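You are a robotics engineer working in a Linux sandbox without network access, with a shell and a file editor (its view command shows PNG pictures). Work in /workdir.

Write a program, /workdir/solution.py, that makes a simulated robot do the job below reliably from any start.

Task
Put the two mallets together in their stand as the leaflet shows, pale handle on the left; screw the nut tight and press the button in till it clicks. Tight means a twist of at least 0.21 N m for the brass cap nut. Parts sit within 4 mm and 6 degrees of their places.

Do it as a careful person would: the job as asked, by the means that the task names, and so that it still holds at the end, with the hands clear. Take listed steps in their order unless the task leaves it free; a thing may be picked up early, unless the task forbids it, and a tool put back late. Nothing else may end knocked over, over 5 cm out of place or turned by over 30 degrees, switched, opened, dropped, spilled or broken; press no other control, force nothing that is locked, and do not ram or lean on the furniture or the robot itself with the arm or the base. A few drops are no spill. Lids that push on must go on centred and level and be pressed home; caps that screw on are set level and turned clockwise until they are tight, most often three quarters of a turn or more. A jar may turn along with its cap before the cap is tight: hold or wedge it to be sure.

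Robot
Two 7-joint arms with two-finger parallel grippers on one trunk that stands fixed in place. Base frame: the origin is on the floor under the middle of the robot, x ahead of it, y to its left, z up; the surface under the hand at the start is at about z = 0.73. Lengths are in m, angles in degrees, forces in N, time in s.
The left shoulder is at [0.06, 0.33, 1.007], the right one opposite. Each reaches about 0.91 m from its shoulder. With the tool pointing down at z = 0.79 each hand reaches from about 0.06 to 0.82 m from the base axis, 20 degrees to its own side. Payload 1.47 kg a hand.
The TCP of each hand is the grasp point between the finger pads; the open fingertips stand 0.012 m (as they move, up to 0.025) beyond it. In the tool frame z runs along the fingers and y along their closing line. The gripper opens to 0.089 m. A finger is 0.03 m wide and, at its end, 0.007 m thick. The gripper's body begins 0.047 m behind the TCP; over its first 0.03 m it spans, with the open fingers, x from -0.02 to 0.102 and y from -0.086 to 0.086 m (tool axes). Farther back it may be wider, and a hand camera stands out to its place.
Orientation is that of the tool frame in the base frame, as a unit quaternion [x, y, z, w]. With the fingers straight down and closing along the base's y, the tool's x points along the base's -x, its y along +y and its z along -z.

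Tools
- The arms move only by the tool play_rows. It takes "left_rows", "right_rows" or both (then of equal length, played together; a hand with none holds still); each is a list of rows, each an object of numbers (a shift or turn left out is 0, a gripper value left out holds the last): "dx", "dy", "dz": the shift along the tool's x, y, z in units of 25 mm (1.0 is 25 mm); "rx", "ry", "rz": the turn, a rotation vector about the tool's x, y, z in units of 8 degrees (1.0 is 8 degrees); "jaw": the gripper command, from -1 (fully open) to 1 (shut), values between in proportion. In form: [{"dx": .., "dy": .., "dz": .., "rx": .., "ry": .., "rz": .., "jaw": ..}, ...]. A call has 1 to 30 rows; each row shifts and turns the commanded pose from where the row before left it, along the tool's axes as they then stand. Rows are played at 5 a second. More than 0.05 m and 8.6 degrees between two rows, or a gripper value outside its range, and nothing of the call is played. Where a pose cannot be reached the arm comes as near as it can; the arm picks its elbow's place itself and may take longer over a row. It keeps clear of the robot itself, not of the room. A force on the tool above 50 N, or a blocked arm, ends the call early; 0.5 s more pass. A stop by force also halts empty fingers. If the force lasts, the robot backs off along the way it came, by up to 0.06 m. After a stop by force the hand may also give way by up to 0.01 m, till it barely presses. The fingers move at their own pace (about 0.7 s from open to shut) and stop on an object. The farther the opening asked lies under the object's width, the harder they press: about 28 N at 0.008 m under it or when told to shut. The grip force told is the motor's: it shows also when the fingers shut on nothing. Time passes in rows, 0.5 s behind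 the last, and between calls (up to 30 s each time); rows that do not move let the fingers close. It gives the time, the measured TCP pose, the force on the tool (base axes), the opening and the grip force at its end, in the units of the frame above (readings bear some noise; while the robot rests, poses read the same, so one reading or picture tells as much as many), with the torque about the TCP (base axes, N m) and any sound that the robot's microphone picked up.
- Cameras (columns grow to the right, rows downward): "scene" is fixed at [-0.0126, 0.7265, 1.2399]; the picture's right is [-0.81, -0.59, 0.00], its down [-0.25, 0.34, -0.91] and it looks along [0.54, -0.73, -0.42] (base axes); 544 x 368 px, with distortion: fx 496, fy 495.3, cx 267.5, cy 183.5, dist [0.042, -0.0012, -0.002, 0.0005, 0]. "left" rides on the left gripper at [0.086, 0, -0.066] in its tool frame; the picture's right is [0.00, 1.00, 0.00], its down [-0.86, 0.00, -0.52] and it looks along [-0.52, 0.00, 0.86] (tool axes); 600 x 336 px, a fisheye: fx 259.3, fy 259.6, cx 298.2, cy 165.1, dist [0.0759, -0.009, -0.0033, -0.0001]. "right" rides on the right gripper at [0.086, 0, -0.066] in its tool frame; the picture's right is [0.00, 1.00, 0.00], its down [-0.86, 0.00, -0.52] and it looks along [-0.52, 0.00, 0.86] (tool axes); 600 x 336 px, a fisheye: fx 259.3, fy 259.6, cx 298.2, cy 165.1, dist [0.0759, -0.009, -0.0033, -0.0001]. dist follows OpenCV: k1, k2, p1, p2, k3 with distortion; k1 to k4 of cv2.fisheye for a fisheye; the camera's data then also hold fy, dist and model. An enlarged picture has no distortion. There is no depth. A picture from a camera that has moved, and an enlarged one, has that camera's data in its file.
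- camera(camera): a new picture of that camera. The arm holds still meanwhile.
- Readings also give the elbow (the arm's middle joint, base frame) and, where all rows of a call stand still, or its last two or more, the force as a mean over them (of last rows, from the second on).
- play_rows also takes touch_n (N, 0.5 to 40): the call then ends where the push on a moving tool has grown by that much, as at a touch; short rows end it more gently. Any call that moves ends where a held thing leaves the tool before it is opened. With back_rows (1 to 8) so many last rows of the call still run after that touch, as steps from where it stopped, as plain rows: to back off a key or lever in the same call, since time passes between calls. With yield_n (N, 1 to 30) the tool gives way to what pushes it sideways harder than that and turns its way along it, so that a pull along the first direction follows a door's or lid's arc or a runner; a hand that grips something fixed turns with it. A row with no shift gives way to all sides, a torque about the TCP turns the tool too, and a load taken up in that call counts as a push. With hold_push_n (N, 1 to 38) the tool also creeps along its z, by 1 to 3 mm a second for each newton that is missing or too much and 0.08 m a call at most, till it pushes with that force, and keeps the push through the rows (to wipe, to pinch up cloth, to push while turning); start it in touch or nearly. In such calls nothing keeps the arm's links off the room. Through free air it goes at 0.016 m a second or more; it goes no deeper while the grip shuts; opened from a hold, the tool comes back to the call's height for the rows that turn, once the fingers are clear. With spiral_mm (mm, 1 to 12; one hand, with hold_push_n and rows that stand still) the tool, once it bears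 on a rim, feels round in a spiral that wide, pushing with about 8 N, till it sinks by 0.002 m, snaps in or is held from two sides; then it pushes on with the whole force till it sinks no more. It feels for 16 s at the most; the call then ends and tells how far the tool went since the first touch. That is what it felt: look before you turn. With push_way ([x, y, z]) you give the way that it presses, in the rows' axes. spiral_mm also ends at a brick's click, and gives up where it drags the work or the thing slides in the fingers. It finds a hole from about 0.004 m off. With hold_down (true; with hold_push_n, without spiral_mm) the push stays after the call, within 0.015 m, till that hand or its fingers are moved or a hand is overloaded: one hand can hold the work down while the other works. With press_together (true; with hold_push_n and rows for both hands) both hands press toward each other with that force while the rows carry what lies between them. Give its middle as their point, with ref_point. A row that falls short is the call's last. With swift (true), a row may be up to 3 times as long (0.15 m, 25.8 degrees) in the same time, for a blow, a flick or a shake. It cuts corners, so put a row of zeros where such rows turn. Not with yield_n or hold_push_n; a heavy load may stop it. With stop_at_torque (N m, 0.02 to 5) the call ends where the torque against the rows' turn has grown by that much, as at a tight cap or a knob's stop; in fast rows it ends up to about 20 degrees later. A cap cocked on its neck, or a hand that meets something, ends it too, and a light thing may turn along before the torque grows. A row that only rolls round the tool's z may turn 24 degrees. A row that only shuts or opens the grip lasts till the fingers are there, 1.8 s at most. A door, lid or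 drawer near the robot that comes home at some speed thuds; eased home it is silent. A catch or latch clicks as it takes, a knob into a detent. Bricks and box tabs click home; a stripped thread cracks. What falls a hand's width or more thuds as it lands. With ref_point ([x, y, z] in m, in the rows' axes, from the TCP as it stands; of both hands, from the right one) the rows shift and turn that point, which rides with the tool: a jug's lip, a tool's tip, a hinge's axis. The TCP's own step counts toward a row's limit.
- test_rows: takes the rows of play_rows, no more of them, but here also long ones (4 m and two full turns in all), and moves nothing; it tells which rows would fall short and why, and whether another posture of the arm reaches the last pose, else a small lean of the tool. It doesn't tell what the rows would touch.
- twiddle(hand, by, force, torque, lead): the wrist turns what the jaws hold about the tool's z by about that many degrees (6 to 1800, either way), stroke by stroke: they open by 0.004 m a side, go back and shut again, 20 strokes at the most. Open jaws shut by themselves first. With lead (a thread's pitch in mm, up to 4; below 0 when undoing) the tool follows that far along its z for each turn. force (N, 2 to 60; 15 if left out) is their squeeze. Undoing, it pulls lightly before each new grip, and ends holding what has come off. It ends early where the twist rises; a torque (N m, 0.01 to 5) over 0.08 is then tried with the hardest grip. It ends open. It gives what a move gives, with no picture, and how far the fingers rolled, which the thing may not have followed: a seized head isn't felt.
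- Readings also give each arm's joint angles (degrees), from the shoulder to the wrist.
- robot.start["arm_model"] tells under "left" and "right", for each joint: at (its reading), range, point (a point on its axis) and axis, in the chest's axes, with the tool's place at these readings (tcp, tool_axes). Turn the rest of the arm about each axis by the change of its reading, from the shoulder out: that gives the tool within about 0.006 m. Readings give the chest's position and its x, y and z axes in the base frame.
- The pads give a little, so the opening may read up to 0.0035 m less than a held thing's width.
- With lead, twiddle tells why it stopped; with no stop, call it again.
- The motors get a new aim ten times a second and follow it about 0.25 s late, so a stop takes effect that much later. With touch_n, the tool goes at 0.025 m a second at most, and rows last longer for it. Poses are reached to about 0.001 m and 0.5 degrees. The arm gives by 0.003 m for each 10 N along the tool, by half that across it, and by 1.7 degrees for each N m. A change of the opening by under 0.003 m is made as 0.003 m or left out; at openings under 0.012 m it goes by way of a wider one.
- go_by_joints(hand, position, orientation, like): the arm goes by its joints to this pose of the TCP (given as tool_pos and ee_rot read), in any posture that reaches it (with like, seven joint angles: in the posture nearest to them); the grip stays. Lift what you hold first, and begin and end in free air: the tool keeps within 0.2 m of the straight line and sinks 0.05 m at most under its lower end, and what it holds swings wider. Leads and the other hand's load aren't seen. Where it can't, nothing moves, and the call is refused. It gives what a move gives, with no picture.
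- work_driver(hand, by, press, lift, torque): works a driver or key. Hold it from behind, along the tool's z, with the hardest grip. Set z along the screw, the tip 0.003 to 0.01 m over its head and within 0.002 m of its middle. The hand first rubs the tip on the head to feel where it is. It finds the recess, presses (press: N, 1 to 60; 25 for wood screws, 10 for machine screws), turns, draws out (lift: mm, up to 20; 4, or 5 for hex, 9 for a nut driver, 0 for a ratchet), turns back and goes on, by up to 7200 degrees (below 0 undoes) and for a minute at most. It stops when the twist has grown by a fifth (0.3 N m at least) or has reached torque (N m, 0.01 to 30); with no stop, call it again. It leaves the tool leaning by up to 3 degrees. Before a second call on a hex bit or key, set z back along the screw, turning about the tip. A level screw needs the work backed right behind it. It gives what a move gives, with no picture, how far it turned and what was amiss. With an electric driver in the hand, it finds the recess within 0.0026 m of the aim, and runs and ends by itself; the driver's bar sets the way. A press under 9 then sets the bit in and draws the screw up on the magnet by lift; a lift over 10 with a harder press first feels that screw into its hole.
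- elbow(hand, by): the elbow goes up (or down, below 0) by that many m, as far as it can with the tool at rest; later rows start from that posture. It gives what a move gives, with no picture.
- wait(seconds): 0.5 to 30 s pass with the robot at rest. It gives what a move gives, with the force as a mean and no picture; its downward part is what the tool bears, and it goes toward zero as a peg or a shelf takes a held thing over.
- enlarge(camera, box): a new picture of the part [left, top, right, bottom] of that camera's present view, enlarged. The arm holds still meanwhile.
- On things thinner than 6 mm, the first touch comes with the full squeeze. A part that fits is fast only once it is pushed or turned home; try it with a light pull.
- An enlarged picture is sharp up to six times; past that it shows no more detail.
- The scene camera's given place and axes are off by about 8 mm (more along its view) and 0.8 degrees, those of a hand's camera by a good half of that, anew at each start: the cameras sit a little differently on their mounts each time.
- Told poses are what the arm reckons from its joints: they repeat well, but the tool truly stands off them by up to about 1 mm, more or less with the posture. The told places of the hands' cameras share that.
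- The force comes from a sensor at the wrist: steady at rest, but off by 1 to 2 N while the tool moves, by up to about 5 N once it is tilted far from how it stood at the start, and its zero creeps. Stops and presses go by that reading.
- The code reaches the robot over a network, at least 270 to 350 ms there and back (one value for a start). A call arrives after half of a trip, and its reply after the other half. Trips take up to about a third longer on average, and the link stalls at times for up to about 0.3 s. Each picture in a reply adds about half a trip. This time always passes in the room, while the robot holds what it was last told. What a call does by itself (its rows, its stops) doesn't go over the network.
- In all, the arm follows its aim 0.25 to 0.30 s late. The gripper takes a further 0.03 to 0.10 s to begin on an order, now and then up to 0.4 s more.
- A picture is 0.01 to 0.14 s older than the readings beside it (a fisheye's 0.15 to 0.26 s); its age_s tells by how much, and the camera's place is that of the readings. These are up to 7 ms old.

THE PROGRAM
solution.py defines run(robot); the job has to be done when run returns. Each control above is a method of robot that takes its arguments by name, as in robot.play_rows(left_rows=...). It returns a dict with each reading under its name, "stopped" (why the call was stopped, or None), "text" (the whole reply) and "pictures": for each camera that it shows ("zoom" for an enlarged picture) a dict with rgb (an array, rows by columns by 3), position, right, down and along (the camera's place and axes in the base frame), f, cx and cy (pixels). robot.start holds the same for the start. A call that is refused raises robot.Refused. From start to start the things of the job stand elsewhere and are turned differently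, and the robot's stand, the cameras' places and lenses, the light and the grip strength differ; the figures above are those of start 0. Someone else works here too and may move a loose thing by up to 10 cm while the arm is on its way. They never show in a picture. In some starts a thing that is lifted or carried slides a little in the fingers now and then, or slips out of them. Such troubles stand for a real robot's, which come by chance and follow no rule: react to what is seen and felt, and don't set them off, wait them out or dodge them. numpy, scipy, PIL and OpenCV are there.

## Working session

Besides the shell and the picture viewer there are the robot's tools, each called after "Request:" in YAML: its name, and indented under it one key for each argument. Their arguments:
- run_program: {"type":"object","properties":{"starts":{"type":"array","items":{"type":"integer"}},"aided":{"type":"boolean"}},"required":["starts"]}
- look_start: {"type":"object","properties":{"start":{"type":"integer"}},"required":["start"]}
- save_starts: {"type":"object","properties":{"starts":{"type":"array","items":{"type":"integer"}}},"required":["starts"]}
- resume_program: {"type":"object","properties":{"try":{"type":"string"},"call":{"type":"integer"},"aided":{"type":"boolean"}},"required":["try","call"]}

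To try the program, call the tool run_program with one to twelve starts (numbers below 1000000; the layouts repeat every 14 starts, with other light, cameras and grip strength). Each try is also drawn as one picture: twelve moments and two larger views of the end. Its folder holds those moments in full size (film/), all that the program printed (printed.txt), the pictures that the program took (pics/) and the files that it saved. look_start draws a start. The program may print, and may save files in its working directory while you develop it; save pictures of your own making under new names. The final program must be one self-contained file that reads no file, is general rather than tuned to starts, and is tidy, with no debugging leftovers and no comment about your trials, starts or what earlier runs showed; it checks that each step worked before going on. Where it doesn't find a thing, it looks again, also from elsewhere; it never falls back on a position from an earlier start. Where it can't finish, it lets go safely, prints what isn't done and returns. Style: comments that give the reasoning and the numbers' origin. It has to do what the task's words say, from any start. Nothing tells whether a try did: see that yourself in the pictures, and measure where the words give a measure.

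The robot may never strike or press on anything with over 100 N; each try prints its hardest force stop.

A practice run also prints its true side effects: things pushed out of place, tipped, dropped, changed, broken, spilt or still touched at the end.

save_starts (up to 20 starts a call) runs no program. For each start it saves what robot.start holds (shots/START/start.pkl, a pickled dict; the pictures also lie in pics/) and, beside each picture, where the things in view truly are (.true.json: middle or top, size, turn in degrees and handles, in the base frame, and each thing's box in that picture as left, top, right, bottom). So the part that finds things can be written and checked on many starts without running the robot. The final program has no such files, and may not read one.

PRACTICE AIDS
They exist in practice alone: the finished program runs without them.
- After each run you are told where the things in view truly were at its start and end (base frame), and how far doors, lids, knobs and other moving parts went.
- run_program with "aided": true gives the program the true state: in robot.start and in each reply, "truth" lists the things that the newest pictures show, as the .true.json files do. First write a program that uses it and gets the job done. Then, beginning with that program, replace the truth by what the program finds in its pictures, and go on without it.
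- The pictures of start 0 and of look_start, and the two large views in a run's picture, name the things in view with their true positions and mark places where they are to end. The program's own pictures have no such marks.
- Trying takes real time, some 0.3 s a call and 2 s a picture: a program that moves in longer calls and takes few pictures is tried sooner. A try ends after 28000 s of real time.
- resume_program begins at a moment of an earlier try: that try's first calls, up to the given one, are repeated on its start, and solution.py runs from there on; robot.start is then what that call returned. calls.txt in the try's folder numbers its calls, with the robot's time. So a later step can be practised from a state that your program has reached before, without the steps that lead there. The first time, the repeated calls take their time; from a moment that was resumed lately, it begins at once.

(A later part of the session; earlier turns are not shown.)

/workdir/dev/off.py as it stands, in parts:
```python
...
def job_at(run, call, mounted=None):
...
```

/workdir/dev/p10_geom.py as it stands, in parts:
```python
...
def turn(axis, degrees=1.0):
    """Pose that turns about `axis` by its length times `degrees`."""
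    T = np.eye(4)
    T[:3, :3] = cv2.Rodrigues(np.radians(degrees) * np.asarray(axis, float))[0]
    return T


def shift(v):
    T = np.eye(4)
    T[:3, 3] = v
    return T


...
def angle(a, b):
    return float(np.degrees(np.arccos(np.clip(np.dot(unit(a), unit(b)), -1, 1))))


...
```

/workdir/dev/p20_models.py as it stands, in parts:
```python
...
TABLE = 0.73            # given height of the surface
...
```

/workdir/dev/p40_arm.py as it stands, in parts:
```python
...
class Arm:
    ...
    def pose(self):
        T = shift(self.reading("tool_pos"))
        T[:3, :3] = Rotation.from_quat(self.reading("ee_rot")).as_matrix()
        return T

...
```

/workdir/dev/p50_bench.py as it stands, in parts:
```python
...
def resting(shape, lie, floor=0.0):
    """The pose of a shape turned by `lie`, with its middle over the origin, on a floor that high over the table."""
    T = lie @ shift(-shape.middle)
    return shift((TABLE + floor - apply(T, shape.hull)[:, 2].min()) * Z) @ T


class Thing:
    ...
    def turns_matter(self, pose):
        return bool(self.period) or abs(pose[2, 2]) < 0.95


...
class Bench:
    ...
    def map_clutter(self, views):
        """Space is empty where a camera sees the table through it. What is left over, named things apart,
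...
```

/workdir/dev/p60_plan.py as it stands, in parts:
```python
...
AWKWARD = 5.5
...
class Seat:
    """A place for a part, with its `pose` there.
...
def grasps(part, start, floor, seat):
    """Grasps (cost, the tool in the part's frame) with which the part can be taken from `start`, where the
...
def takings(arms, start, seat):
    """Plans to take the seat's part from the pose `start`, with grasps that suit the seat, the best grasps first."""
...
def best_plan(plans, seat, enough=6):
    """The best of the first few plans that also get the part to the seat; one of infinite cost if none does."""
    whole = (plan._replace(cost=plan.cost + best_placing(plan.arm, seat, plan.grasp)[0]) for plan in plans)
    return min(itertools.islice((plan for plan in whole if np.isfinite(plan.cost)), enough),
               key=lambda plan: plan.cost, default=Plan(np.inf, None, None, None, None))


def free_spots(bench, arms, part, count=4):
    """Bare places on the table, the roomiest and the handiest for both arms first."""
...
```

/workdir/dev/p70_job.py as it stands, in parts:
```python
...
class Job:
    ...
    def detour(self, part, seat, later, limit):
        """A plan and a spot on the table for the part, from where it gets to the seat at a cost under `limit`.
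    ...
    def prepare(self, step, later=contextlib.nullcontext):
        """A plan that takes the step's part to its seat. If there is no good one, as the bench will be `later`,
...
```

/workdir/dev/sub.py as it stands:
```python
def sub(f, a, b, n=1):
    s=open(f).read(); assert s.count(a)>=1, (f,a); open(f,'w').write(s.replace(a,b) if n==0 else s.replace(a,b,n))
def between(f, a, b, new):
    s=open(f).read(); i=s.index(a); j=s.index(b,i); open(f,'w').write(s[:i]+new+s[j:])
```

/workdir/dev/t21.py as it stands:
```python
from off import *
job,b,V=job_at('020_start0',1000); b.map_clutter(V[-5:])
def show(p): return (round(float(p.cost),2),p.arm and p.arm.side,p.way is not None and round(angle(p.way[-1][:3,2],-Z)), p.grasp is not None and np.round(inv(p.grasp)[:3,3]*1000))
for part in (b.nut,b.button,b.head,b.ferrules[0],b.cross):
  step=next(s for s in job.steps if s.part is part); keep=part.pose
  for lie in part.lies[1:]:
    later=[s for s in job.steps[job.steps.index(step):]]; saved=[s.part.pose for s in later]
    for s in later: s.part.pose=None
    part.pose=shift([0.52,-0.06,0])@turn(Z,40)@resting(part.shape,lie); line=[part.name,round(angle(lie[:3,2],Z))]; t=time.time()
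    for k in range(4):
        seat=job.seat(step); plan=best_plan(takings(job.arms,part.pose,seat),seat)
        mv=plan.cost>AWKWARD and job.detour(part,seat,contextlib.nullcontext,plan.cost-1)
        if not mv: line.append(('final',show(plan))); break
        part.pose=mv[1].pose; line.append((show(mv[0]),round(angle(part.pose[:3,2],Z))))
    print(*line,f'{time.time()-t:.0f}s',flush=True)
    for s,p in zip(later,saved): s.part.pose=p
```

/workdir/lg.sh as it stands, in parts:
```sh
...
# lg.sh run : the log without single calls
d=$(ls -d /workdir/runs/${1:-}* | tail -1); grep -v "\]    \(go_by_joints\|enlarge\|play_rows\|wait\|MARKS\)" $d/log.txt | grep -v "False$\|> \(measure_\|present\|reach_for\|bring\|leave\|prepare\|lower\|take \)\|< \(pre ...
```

```bash
cd /workdir/dev; python3 - <<'EOF'
from sub import *
f='p70_job.py'
between(f,'    def detour(self','    def prepare(self','''    def detour(self, part, seat, later, limit):
        """The first move (plan, place) of the shortest chain of moves over the table after which the part gets
        to its seat, each at a cost under `limit`. Only a part that has no other way is moved more than once."""
        spots = free_spots(self.bench, self.arms, part)
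        rests = [resting(part.shape, lie) for lie in part.lies]
        untried = [[Seat(part, shift(spot) @ turn(Z, yaw) @ rest) for spot in spots
                    for yaw in range(0, part.period or 360, 45 if part.turns_matter(rest) else 360)] for rest in rests]
        reached = [(None, part.pose)]
        for first, start in reached:
            for rest, places in zip(rests, untried):
                plans = list(itertools.islice(takings(self.arms, start, Seat(part, rest)), 10 * bool(places)))
                for place in list(places) if plans else ():
                    plan = best_plan(plans, place, 4 if first is None else 1)
                    if plan.cost < limit:
                        with later():
                            if best_plan(takings(self.arms, place.pose, seat), seat, 2).cost < min(limit, 2 * AWKWARD):
                                return first or (plan, place)
                        places.remove(place)
                        if limit == np.inf:
                            reached.append((first or (plan, place), place.pose))
        return None

''')
EOF
python3 t21.py | sed 's/np.float64//g; s/array//g'; cat > t22.py <<'EOF'
from off import *
job,b,V=job_at('020_start0',1000); b.map_clutter(V[-5:]); b.nut.pose=None
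part=b.button; part.pose=shift([0.52,-0.06,0])@turn(Z,40)@resting(part.shape,part.lies[3])
for lie in part.lies:
    rest=resting(part.shape,lie); g=grasps(part,part.pose,TABLE,Seat(part,rest)); print(len(g),[(round(c,2),round(angle(-(part.pose@x)[:3,2],Z))) for c,x in g][:10])
    pl=list(itertools.islice(takings(job.arms,part.pose,Seat(part,rest)),10)); print([round(p.cost,2) for p in pl])
EOF
python3 t22.py | sed 's/np.float64//g'
```

```text
cap nut 90 ('final', (inf, None, False, False)) 10s
cap nut 180 ('final', (inf, None, False, False)) 14s
button 55 ('final', (1.61, 'left', 20, ([-27.,  -0.,  22.]))) 1s
button 90 ('final', (3.1, 'left', 0, ([26.,  0., 17.]))) 0s
button 180 ('final', (inf, None, False, False)) 4s
dark head 86 ('final', (2.89, 'left', 4, ([50.,  0., 14.]))) 2s
dark head 180 ((3.14, 'right', 30, ([-25.,   0., -26.])), 86) ('final', (0.66, 'right', 4, ([-50.,  -0.,  14.]))) 2s
first ferrule 90 ('final', (3.98, 'left', 0, ([18.,  0., 17.]))) 0s
cross head 90 ('final', (4.47, 'right', 30, ([-20.,  -0.,  27.]))) 3s
cross head 90 ((3.0, 'left', 15, ([-0., 23.,  7.])), 90) ('final', (3.23, 'right', 15, ([-22.,  -0.,  28.]))) 5s
0 []
[]
0 []
[]
0 []
[]
13 [((1.2), 0), ((1.2), 0), ((1.65), 15), ((2.02), 30), ((2.08), 0), ((2.08), 0), ((2.08), 0), ((2.08), 0), ((2.17), 15), ((2.69), 45)]
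[(1.22), (1.28), (1.22), (1.28), (1.77), (1.88), (2.34), (2.37), (2.09), (2.12)]
```

```bash
cd /workdir; ls; ls dev runs | head -100; wc -l dev/p*.py; cat mk.sh lg.sh
```

```text
__pycache__
dev
lg.sh
m.png
m2.png
mk.sh
montage.py
pics
pr.sh
runs
shots
solution.py
start0
dev:
c1.py
c2.py
cache
calib.py
d_log.py
d_rec.py
e1.py
e10.py
e2.py
e3.py
e4.py
e5.py
e6.py
e7.py
e8.py
e9.py
f1.py
fake.py
g1.py
lay.py
mount0.pkl
off.py
old
p10_geom.py
p20_models.py
p30_view.py
p40_arm.py
p50_bench.py
p60_plan.py
p70_job.py
s1.py
s2.py
sub.py
t1.py
t10.py
t11.py
t12.py
t13.py
t14.py
t15.py
t2.py
t20.py
t21.py
t22.py
t3.py
t4.py
t5.py
t6.py
v.py
xlib.py

runs:
002_start0
003_start0
004_start0
005_start0
006_start0
007_start0
008_start0
009_start0
010_start0
011_start0
012_start0
014_start0
014_start1
014_start2
015_start10
015_start11
015_start12
015_start13
015_start3
015_start4
015_start5
015_start6
015_start7
015_start8
015_start9
016_start10
016_start12
017_start0
018_start0
019_start0
020_start0
020_start12
  211 dev/p10_geom.py
   86 dev/p20_models.py
  276 dev/p30_view.py
  302 dev/p40_arm.py
  261 dev/p50_bench.py
  165 dev/p60_plan.py
  547 dev/p70_job.py
 1848 total
#!/bin/bash
cd /workdir/dev; cat p[0-9][0-9]_*.py "$@" > ../solution.py; python3 -m py_compile ../solution.py
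#!/bin/bash
# lg.sh run : the log without single calls
d=$(ls -d /workdir/runs/${1:-}* | tail -1); grep -v "\]    \(go_by_joints\|enlarge\|play_rows\|wait\|MARKS\)" $d/log.txt | grep -v "False$\|> \(measure_\|present\|reach_for\|bring\|leave\|prepare\|lower\|take \)\|< \(present\|reach_for\)\|\] *\(cradle\|stand\|leaflet\) " | sed 's/np.float64//g; s/array//g; s/ cpu[0-9]*//; s/functools.*//; s/truth-err/err/; s/  */ /g' | cut -c1-${2:-200}
```

```bash
cd /workdir/dev; cat p10_geom.py p20_models.py
```

```text
import contextlib
import functools
import itertools
from collections import Counter, namedtuple

import cv2
import numpy as np
from scipy import ndimage
from scipy.optimize import least_squares
from scipy.sparse.csgraph import shortest_path
from scipy.spatial import cKDTree
from scipy.spatial.transform import Rotation

# ---------------------------------------------------------------------------
# Geometry. A pose is a 4 x 4 matrix in the base frame; lengths are in metres.
# ---------------------------------------------------------------------------
MM = 0.001
X, Y, Z = np.eye(3)


def norm(v):
    return float(np.linalg.norm(v))


def unit(v):
    v = np.asarray(v, float)
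    return v / np.maximum(np.linalg.norm(v, axis=-1, keepdims=True), 1e-12)


def turn(axis, degrees=1.0):
    """Pose that turns about `axis` by its length times `degrees`."""
    T = np.eye(4)
    T[:3, :3] = cv2.Rodrigues(np.radians(degrees) * np.asarray(axis, float))[0]
    return T


def shift(v):
    T = np.eye(4)
    T[:3, 3] = v
    return T


def inv(T):
    return np.linalg.inv(T)


def apply(T, points):
    """Points moved by a pose, or by each of a stack of poses."""
    return np.asarray(points, float) @ np.swapaxes(T[..., :3, :3], -1, -2) + (T[:3, 3] if T.ndim == 2 else T[:, None, :3, 3])


def nudge(v):
    """Pose from three shifts (mm) and three turns (degrees)."""
    return shift(np.asarray(v[:3]) * MM) @ turn(v[3:6])


def rotvec(T):
    """The turn of a pose as a rotation vector in degrees."""
    return np.degrees(Rotation.from_matrix(T[:3, :3]).as_rotvec())


def angle(a, b):
    return float(np.degrees(np.arccos(np.clip(np.dot(unit(a), unit(b)), -1, 1))))


def heading(v):
    return float(np.degrees(np.arctan2(v[1], v[0])))


def wrap(degrees, period=360.0):
    return (degrees + period / 2) % period - period / 2


def align(a, b):
    """The smallest turn that takes direction a to direction b."""
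    axis = np.cross(a, b)
    return turn(unit(axis) if norm(axis) > 1e-9 else X, angle(a, b))


def about(point, T):
    """The turn T made about `point` instead of the origin."""
    return shift(point) @ T @ shift(-np.asarray(point))


def yawed(pose, point, degrees):
    """The pose turned about the vertical through `point` of its own frame."""
    return about(apply(pose, point), turn(Z, degrees)) @ pose


def blend(A, B, s):
    """The pose a share s of the way from A to B: straight, and turning evenly."""
    T = A @ turn(rotvec(inv(A) @ B), s)
    T[:3, 3] = A[:3, 3] + s * (B[:3, 3] - A[:3, 3])
    return T


# ---------------------------------------------------------------------------
# Shapes: boxes and turned bodies. They serve to predict edges in pictures and
# to keep the hands clear of things.
# ---------------------------------------------------------------------------
class Box:
    def __init__(self, low, high, stuff=None, frame=np.eye(4)):
        low, high = np.array(low) * MM, np.array(high) * MM
        self.frame, self.half = frame @ shift((low + high) / 2), (high - low) / 2
        self.back, self.stuff, self.hole = inv(self.frame), stuff, False

    def distance(self, p):
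        """Signed distance from points in the box's own frame; negative inside."""
        d = np.abs(p) - self.half
        return np.linalg.norm(np.maximum(d, 0), axis=-1) + np.minimum(d.max(-1), 0)

    def edges(self, eye, step):
        for i in range(3):
            j, k = (i + 1) % 3, (i + 2) % 3
            n = max(2, int(2 * self.half[i] / step))
            for a, b in ((1, 1), (1, -1), (-1, 1), (-1, -1)):
                if a * eye[j] > self.half[j] or b * eye[k] > self.half[k]:
                    p = np.zeros((n, 3))
                    p[:, i] = ((np.arange(n) + 0.5) / n * 2 - 1) * self.half[i]
                    p[:, j], p[:, k] = a * self.half[j], b * self.half[k]
                    yield p, np.tile(np.eye(3)[i], (n, 1))

    def skin(self, step):
        lines = [np.linspace(-h, h, int(np.ceil(2 * h / step)) + 1) for h in self.half]
        points = np.stack(np.meshgrid(*lines), -1).reshape(-1, 3)
        return points[self.distance(points) > -1e-9]


class Turned:
    """A body of revolution about z, from (radius, height) pairs that run from foot to top."""

    def __init__(self, profile, stuff=None, frame=np.eye(4), hole=False):
        self.r, self.z = np.array(profile, float).T * MM
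        self.frame, self.back, self.stuff, self.hole = frame, inv(frame), stuff, hole
        self.normals = unit(np.c_[np.diff(self.z), -np.diff(self.r)]) * (-1 if hole else 1)

    def distance(self, p):
        rim = self.r > 0
        side = np.hypot(p[..., 0], p[..., 1]) - np.interp(p[..., 2], self.z[rim], self.r[rim])
        end = np.maximum(self.z[0] - p[..., 2], p[..., 2] - self.z[-1])
        return np.hypot(np.maximum(side, 0), np.maximum(end, 0)) + np.minimum(np.maximum(side, end), 0)

    def edges(self, eye, step):
        rho, toward = np.hypot(eye[0], eye[1]) + 1e-9, np.arctan2(eye[1], eye[0])
        for i in range(1, len(self.r) - 1):
            # A circle shows where the profile has a corner, or where the surface turns out of sight.
            n = max(8, int(2 * np.pi * self.r[i] / step))
            phi = np.arange(n) * 2 * np.pi / n
            below, above = (m[0] * (rho * np.cos(phi - toward) - self.r[i]) + m[1] * (eye[2] - self.z[i]) > 0
                            for m in self.normals[i - 1:i + 1])
            corner = self.normals[i - 1] @ self.normals[i] < np.cos(np.radians(35))
            phi = phi[self.hole | (below != above) | (corner & below)]
            c, s = np.cos(phi), np.sin(phi)
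            yield np.c_[self.r[i] * c, self.r[i] * s, self.z[i] + 0 * c], np.c_[-s, c, 0 * c]
        for i, (out, up) in enumerate(self.normals):
            # The two lines along which the line of sight grazes a cone.
            cosine = (self.r[i] - up * (eye[2] - self.z[i]) / out) / rho if out > 0.05 else 2
            if abs(cosine) < 1:
                for phi in toward + np.array([-1, 1]) * np.arccos(cosine):
                    a, b = (np.array([self.r[k] * np.cos(phi), self.r[k] * np.sin(phi), self.z[k]])
                            for k in (i, i + 1))
                    n = max(1, round(norm(b - a) / step))
                    yield a + np.outer((np.arange(n) + 0.5) / n, b - a), np.tile(unit(b - a), (n, 1))

    def skin(self, step):
        run = np.r_[0, np.cumsum(np.hypot(np.diff(self.r), np.diff(self.z)))]
        corners = run[1:-1][(self.normals[1:] * self.normals[:-1]).sum(1) < np.cos(np.radians(35))]
        rings = []
        for s in np.r_[np.arange(0, run[-1], step), corners, run[-1]]:
            r, z = np.interp(s, run, self.r), np.interp(s, run, self.z)
            phi = np.linspace(0, 2 * np.pi, 4 * int(np.pi * r / 2 / step + 1), endpoint=False)
            rings.append(np.c_[r * np.cos(phi), r * np.sin(phi), z + 0 * phi])
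        return np.vstack(rings)


class Shape:
    """The union of some bodies, less those that are holes."""

    def __init__(self, *bodies):
        self.bodies = bodies
        self.hull = self.skin(8 * MM)
        self.middle = (self.hull.min(0) + self.hull.max(0)) / 2
        self.radius = np.linalg.norm(self.hull - self.middle, axis=1).max()

    def distance(self, points, holes=False):
        d = np.min([b.distance(apply(b.back, points)) for b in self.bodies if not b.hole], axis=0)
        for b in self.bodies:
            if b.hole and holes:
                d = np.maximum(d, -b.distance(apply(b.back, points)))
        return d

    def in_sight(self, points, eye):
        """Which points the shape does not hide from the eye itself."""
        along = np.geomspace(0.8 * MM, 2 * self.radius, 28)[:, None, None] * unit(eye - points)
        return self.distance(points + along, holes=True).min(0) > -0.15 * MM

    def edges(self, eye, step):
        """Visible edge points about `step` apart, with their tangents."""
        found = [(apply(b.frame, p), t @ b.frame[:3, :3].T)
                 for b in self.bodies for p, t in b.edges(apply(b.back, eye), step)]
        points, tangents = (np.vstack(a) for a in zip(*found))
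        keep = (np.abs(self.distance(points, holes=True)) < 0.3 * MM) & self.in_sight(points, eye)
        return points[keep], tangents[keep]

    def skin(self, step, stuff=None):
        """Points about `step` apart on the outside of all bodies, or of those made of `stuff`."""
        points = np.vstack([apply(b.frame, b.skin(step)) for b in self.bodies if not b.hole and stuff in (None, b.stuff)])
        return points[self.distance(points, holes=True) < 0.5 * MM]


Placed = namedtuple("Placed", "shape pose")


# ---------------------------------------------------------------------------
# The kit and the hand. Sizes are in mm, measured in enlarged pictures.
# ---------------------------------------------------------------------------
TABLE = 0.73            # given height of the surface
HOLE_FLOOR, STAND_TOP, HOLE_SPACING = 7.6 * MM, 50 * MM, 120 * MM
BLOCK_TOP, CRADLE_RISE = 20 * MM, 11.5 * MM


def bore(radius, foot, top, chamfer, frame=np.eye(4)):
    """A hole from `foot` to `top`, with a chamfered mouth."""
    return Turned([(0, foot), (radius, foot), (radius, top - chamfer), (radius + chamfer, top),
                   (radius + chamfer, top + 1), (0, top + 1)], frame=frame, hole=True)


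def handle(length, stuff):
    return Turned([(0, 0), (11, 0), (15.2, 2.1), (16, 5.6), (16, 48), (15.4, 60), (13.7, 72), (12.4, 82), (12.1, 89),
                   (12.6, 96), (13.9, 103.5), (16, 109.5), (16, 120), (11, 120), (11, length - 0.8),
                   (10.2, length), (0, length)], stuff)


def cheek(side):
    """One of the cross head's two round ends."""
    return Turned([(0, 19.8), (19, 19.8), (17.4, 23.5), (22.4, 32.5), (22.4, 49.2), (20.5, 53.1), (0, 53.1)],
                  "pale", shift(23 * MM * Z) @ turn(Y, 90 * side))


STAND = Shape(Box((-35, -105, 7.6), (35, 105, 50), "brown"), Box((-39.8, -129.7, 0), (39.8, 129.7, 7.6), "pale"),
              *[bore(16.5, 7.6, 50, 1.8, shift(side * HOLE_SPACING / 2 * Y)) for side in (1, -1)])
# The leaflet's origin is the middle of its lower edge; it leans back along x, on a strut.
LEAFLET = Shape(Box((0, -210, 0), (25, 210, 297), "card", turn(Y, 27)))
LEAFLET_FOOT = Shape(Box((0, -210, 0), (2, 210, 50), "card", turn(Y, 27)))
# The wall behind the bench, the shelf on it with its load, and the shelf's brackets, all from the stand's foot
# and with 15 mm to spare.
WALL_AND_SHELF = [Box((345, -2000, 0), (900, 2000, 2000)), Box((60, -2000, 490), (400, -180, 620)),
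                  Box((200, -2000, 390), (400, -280, 500))]
BLOCK = Shape(Box((-95, -30, 0), (95, 30, 20), "pale"))
# The half of the cradle that lies under one handle, in that handle's frame.
CRADLE = Shape(Box((5, -36, 20), (27, 36, 120)))
PALE_HANDLE = Shape(handle(208, "pale"), Turned([(0, 208), (3.9, 208), (3.9, 218), (0, 218)]))
BROWN_HANDLE = Shape(handle(180, "brown"), bore(5.2, 165, 180, 0.8))
FERRULE = Shape(Turned([(0, 0), (15.2, 0), (16, 0.8), (16, 13.2), (15.2, 14), (0, 14)], "brass"), bore(11.2, -1, 14, 1))
DARK_HEAD = Shape(Turned([(0, 0), (20.8, 0), (22.8, 3), (27.5, 68.4), (26.5, 73), (20, 74.3), (12, 75), (0, 75)], "dark"),
                  bore(11.2, -1, 75, 0.8))
CROSS_HEAD = Shape(Box((-19.8, -23, 0), (19.8, 23, 46), "pale"), cheek(1), cheek(-1), bore(11.2, -1, 46, 0.8))
NUT = Shape(Turned([(0, 0), (15, 0), (15, 10.5), (12.7, 12.3), (10.5, 13.9), (7.5, 15.5), (3.7, 16.7), (0, 17.1)], "brass"))
BUTTON = Shape(Turned([(0, 0), (4.9, 0), (4.9, 13), (13.9, 13), (13.9, 21.3), (13.2, 22.8), (11.4, 24), (6.9, 24.7), (0, 25)],
                      "dark"))

FULL_GAP = 0.089
EYE = np.array([0.086, 0, -0.066])      # the hand camera's given place in the tool frame
PAD = 16 * MM           # half the width of a finger


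def fingertip(gap):
    """How far the tips stand beyond the TCP: they swing on 54.6 mm links, farthest out at a gap of 17 mm."""
    return 25.5 * MM - 54.6 * MM + np.sqrt((54.6 * MM) ** 2 - (gap / 2 - 8.5 * MM) ** 2)


def finger_bodies(gap):
    """Each finger's tip, its pad and its three links, in the tool frame."""
    h, tip = gap / 2 / MM, fingertip(gap) / MM
    knuckle, elbow = np.array([0, h + 9, tip - 44]), np.array([0, 45 + 0.74 * h, -38 - 0.93 * h])
    links = ((knuckle, elbow, 16), (elbow, np.array([0, 35, -85]), 8), (knuckle, np.array([0, 15, -66]), 14))
    bodies = []
    for side in (np.eye(4), turn(Z, 180)):
        bodies += [Box((-16, h, tip - 9), (16, h + 7, tip), frame=side),
                   Box((-16, h, tip - 46), (16, h + 14, tip - 9), frame=side)]
        bodies += [Box((-width, -8, -5), (width, 8, norm(b - a) + 5), frame=side @ shift(a * MM) @ align(Z, b - a))
                   for a, b, width in links]
    return bodies


def palm_bodies():
    """The gripper's body, its flange, its plug box, the hand camera and the camera's bracket."""
    return [Box((-22, -50, -100), (22, 50, -46)), Box((-38, -50, -185), (38, 50, -100)),
            Box((-58, -20, -120), (-22, 20, -82)), Box((74, -18, -102), (110, 18, -66)),
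            Box((30, -12, -135), (92, 12, -95))]


@functools.cache
def hand_skin(gap_mm):
    """Points on the hand, and how far off each is to be kept: the palm's are coarse, and its form less sure."""
    fingers, palm = Shape(*finger_bodies(gap_mm * MM)).skin(9 * MM), Shape(*palm_bodies()).skin(18 * MM)
    return np.vstack([fingers, palm]), np.repeat([0, 4 * MM], [len(fingers), len(palm)])
```

```bash
cd /workdir/dev; cat p60_plan.py
```

```text
# ---------------------------------------------------------------------------
# Choosing grasps. Costs are in one rough unit: 1 is a slight drawback, AWKWARD is worth a detour.
# ---------------------------------------------------------------------------
EVERY_YAW = np.arange(0, 360, 15)
CLEARANCE = 2 * MM      # of the fingertips over what a part stands on: twice the error of the told poses
OPENING = 14 * MM       # beyond a part's width, on the way to it and from it
HOVER = 12 * MM         # of a part's foot over what it is to go on
AWKWARD = 5.5

Plan = namedtuple("Plan", "cost arm grasp way posture")


def tip_corners(gap):
    return np.array([(x, y, fingertip(gap)) for x in (-PAD, PAD) for y in (-gap / 2 - 7 * MM, gap / 2 + 7 * MM)])


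def lift_over(tool, height):
    """How far the tool has to rise for its fingertips to be at that height."""
    return max(height - apply(tool, tip_corners(30 * MM))[:, 2].min(), 0)


def alike_yaws(part, pose):
    """The turns about the vertical after which the part looks the same."""
    return (0, 180) if part.period else (0,) if part.turns_matter(pose) else EVERY_YAW


class Seat:
    """A place for a part, with its `pose` there.

    The part meets its host `rise` above that, and is first held aside so that the `host`'s tip shows. The
    fingers stay above the part's height `floor`, and leave by way of the height `top`. Where it has to be
    `exact`, slanted holds are not good enough."""

    def __init__(self, part, pose, rise=0.0, host=None, floor=None, top=0.0, exact=False, coaxial=False):
        heights = apply(pose, part.shape.hull)[:, 2]
        self.part, self.pose, self.rise, self.host, self.exact, self.coaxial = part, pose, rise, host, exact, coaxial
        self.floor, self.top = heights.min() if floor is None else pose[2, 3] + floor, max(heights.max(), top)
        self.goals = np.array([yawed(pose, part.shape.middle, yaw) for yaw in alike_yaws(part, pose)])

    def ways(self, grasp):
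        """For each yaw the tool's poses: looking, over the seat, half way down, at the seat, and clear again."""
        tools = self.goals @ grasp
        ways = np.repeat(tools[:, None], 5, 1)
        ways[..., 2, 3] += np.r_[np.array([1, 1, 0.5, 0]) * (self.rise + HOVER), lift_over(tools[0], self.top + 5 * MM)]
        if self.host is not None:
            # What lies toward the camera's side of the load is not hidden by the fingers. Go back from there
            # until the load does not hide it either, with 8 mm to spare.
            ahead = unit((tools[:, :3, 0] + tools[:, :3, 2] * np.sign(tools[:, 2:3, 0])) * [1, 1, 0])
            asides = self.part.shape.hull[:, 0].max() + np.arange(22, 100, 10) * MM
            hidden = blocked(self.host + np.outer(asides - 19 * MM, ahead[0]), apply(ways[0, 0], EYE),
                             self.part.shape, ways[0, 0] @ inv(grasp), 0)
            ways[:, 0, :3, 3] -= asides[hidden.argmin()] * ahead
        return ways


def grasps(part, start, floor, seat):
    """Grasps (cost, the tool in the part's frame) with which the part can be taken from `start`, where the
    fingers have to stay above the height `floor`, and be put at the seat."""
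    ups = np.array([start[2, :3], seat.pose[2, :3]])
    floors = np.array([floor - start[2, 3], seat.floor - seat.pose[2, 3]]) + CLEARANCE
    tip, (skin, berths) = fingertip(part.width), hand_skin(round(part.width / MM) + 1)
    corners = np.vstack([tip_corners(part.width), tip_corners(part.width + OPENING)])
    # Where the middle of the hold may lie between the pads.
    spots = np.array([(x, 0, z) for x in np.arange(-14, 15) * MM for z in tip - np.arange(-2, 32) * MM])
    found = []
    # The pads give enough to turn a nut with the tool a few degrees off its axis; each degree adds 4 mm of reach.
    pitches = (0, 2, 4, 6) if seat.coaxial else range(-60, 181, 15)
    for (frame, half, slanted), pitch, roll in itertools.product(part.holds, pitches, (0, 180)):
        R = (frame @ leaning(0, pitch) @ turn(Z, roll))[:3, :3]
        tilts, askew = np.array([angle(-R[:, 2], up) for up in ups]), np.abs(ups @ R[:, 1])
        if slanted:
            possible = not seat.exact and 0.1 < askew[0] and askew.max() < 0.55
        else:
            # Negative pitches would only repeat the others, turned by half a turn.
            possible = pitch >= 0 and askew.max() < 0.3
        if not possible or tilts[0] > 70 or tilts[1] > 92 or (seat.coaxial and tilts[1] > 12):
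            continue
        # A grip is the better, the more of the hold lies well inside the pads, which are 36 mm long.
        bearing = grid(np.zeros(3), half, 2 * MM).reshape(-1, 3)[:, [0, 2, 1]] @ frame[:3, :3].T @ R
        x, _, z = np.moveaxis(spots[:, None] + bearing, -1, 0)
        hold = np.clip(np.min([PAD - np.abs(x), tip - z, z - tip + 36 * MM], 0) / (8 * MM), 0, 1).mean(1)
        origins = frame[:3, 3] - spots @ R.T
        hold[(origins @ ups.T + (corners @ R.T @ ups.T).min(0) < floors).any(1)] = -1
        if seat.coaxial:
            hold[np.abs(spots[:, 0]) > 0.5 * MM] = -1
        # With the camera underneath, the pictures are taken at a grazing angle.
        cost = 2 * max(0, -(ups @ R[:, 0]).min()) + (tilts[0] / 50) ** 2 + 1.5 * slanted + 2 * askew[0]
        cost += seat.coaxial * pitch / 2
        # Where room is short, a grip near one edge of the pads may still be possible.
        chosen = {}
        for side in (0, 1, -1):
            liking = hold - 2 * np.abs(spots[:, 0]) + 2 * spots[:, 2] + side * 30 * spots[:, 0]
            while hold[i := liking.argmax()] > 0.12 and liking[i] > -1 and i not in chosen:
                grasp = shift(origins[i])
                grasp[:3, :3] = R
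                if min((apply(T @ grasp, skin)[:, 2] - berths).min() for T in (start, seat.pose)) < TABLE:
                    break
                if (part.shape.distance(apply(grasp, skin)) > 1.5 * berths - 0.5 * MM).all():
                    chosen[i] = (cost + 3 * (1 - hold[i]) + 0.8 * abs(side), grasp)
                else:
                    # The part would touch the hand itself: try 4 mm nearer the tips.
                    liking[spots[:, 2] < spots[i, 2] + 4 * MM] = -2
        found += chosen.values()
    return sorted(found, key=lambda f: f[0])


def best_way(arm, ways, gap, extra=0.0, ignore=(), beside=None):
    """The way that suits the arm best and leaves the hand room: (cost, index, posture at its start)."""
    q, costs = arm.postures(ways, beside)
    costs = costs + extra
    alive = np.flatnonzero(np.isfinite(costs))
    if len(alive):
        room = arm.hand_room(ways[alive].reshape(-1, 4, 4), gap, ignore=ignore).reshape(len(alive), -1).min(1)
        costs[alive] = np.where(room < 0, np.inf, costs[alive] + 2 * (1 - room))
    return costs.min(), costs.argmin(), q[costs.argmin()]


def best_placing(arm, seat, grasp, extra=0.0, beside=None):
    """As best_way, for a seat; the load needs room too where it is held aside."""
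    part, ways = seat.part, seat.ways(grasp)
    free = arm.bench.room(apply(ways[:, 0] @ inv(grasp), part.shape.hull), 0, [part]) >= 0
    return best_way(arm, ways, part.width + OPENING, np.where(free, extra, np.inf), [part], beside)


def takings(arms, start, seat):
    """Plans to take the seat's part from the pose `start`, with grasps that suit the seat, the best grasps first."""
    bench, part = arms[0].bench, seat.part
    points = apply(start, part.shape.hull)
    holder = bench.holder(points)
    # The fingers' height over the block is seen to by grasps().
    ignore = [part, holder] if holder is bench.block else [part]
    for (cost, grasp), arm in itertools.product(grasps(part, start, points[:, 2].min() if holder else TABLE, seat), arms):
        # The fingers come straight down, from so high that the camera has the whole part in view.
        tools = np.array([yawed(start, part.shape.middle, yaw) @ grasp for yaw in alike_yaws(part, start)])
        ways = np.repeat(tools[:, None], 4, 1)
        ways[..., 2, 3] += np.array([1, 0.6, 0.3, 0]) * max(60 * MM, lift_over(tools[0], points[:, 2].max() + 25 * MM))
        taking, i, posture = best_way(arm, ways, part.width + OPENING, ignore=ignore)
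        if np.isfinite(taking):
            yield Plan(cost + taking, arm, grasp, ways[i], posture)


def best_plan(plans, seat, enough=6):
    """The best of the first few plans that also get the part to the seat; one of infinite cost if none does."""
    whole = (plan._replace(cost=plan.cost + best_placing(plan.arm, seat, plan.grasp)[0]) for plan in plans)
    return min(itertools.islice((plan for plan in whole if np.isfinite(plan.cost)), enough),
               key=lambda plan: plan.cost, default=Plan(np.inf, None, None, None, None))


def free_spots(bench, arms, part, count=4):
    """Bare places on the table, the roomiest and the handiest for both arms first."""
    cells = grid(bench.MIDDLE, bench.HALF, bench.CELL)
    room = np.min([bench.to_clutter(cells + 10 * MM * Z)] + [t.distance(cells + 10 * MM * Z) for t in bench.known([part])], 0)
    bare = ndimage.distance_transform_edt(np.pad(bench.bare, 1))[1:-1, 1:-1] * bench.CELL
    # A tool that points straight down reaches 0.7 m from the shoulder; near the stand or behind it, it is hemmed in.
    reach = np.max([np.linalg.norm((cells - arm.chain.points[0])[..., :2], axis=2) for arm in arms], 0)
    cost = (2 * np.maximum(part.shape.radius + 0.05 - np.minimum(room, bare), 0) + np.maximum(reach - 0.62, 0)
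            + np.maximum(0.1 - bench.stand.distance(cells), 0) + 0.3 * (cells[..., 0] > bench.stand.middle[0]))
    cost[np.minimum(room, bare) < part.shape.radius + 12 * MM] = np.inf
    spots = []
    while len(spots) < count and np.isfinite(cost.min()):
        spots.append(cells[np.unravel_index(cost.argmin(), cost.shape)] * [1, 1, 0])
        cost[np.linalg.norm((cells - spots[-1])[..., :2], axis=2) < 0.05] = np.inf
    return spots
```

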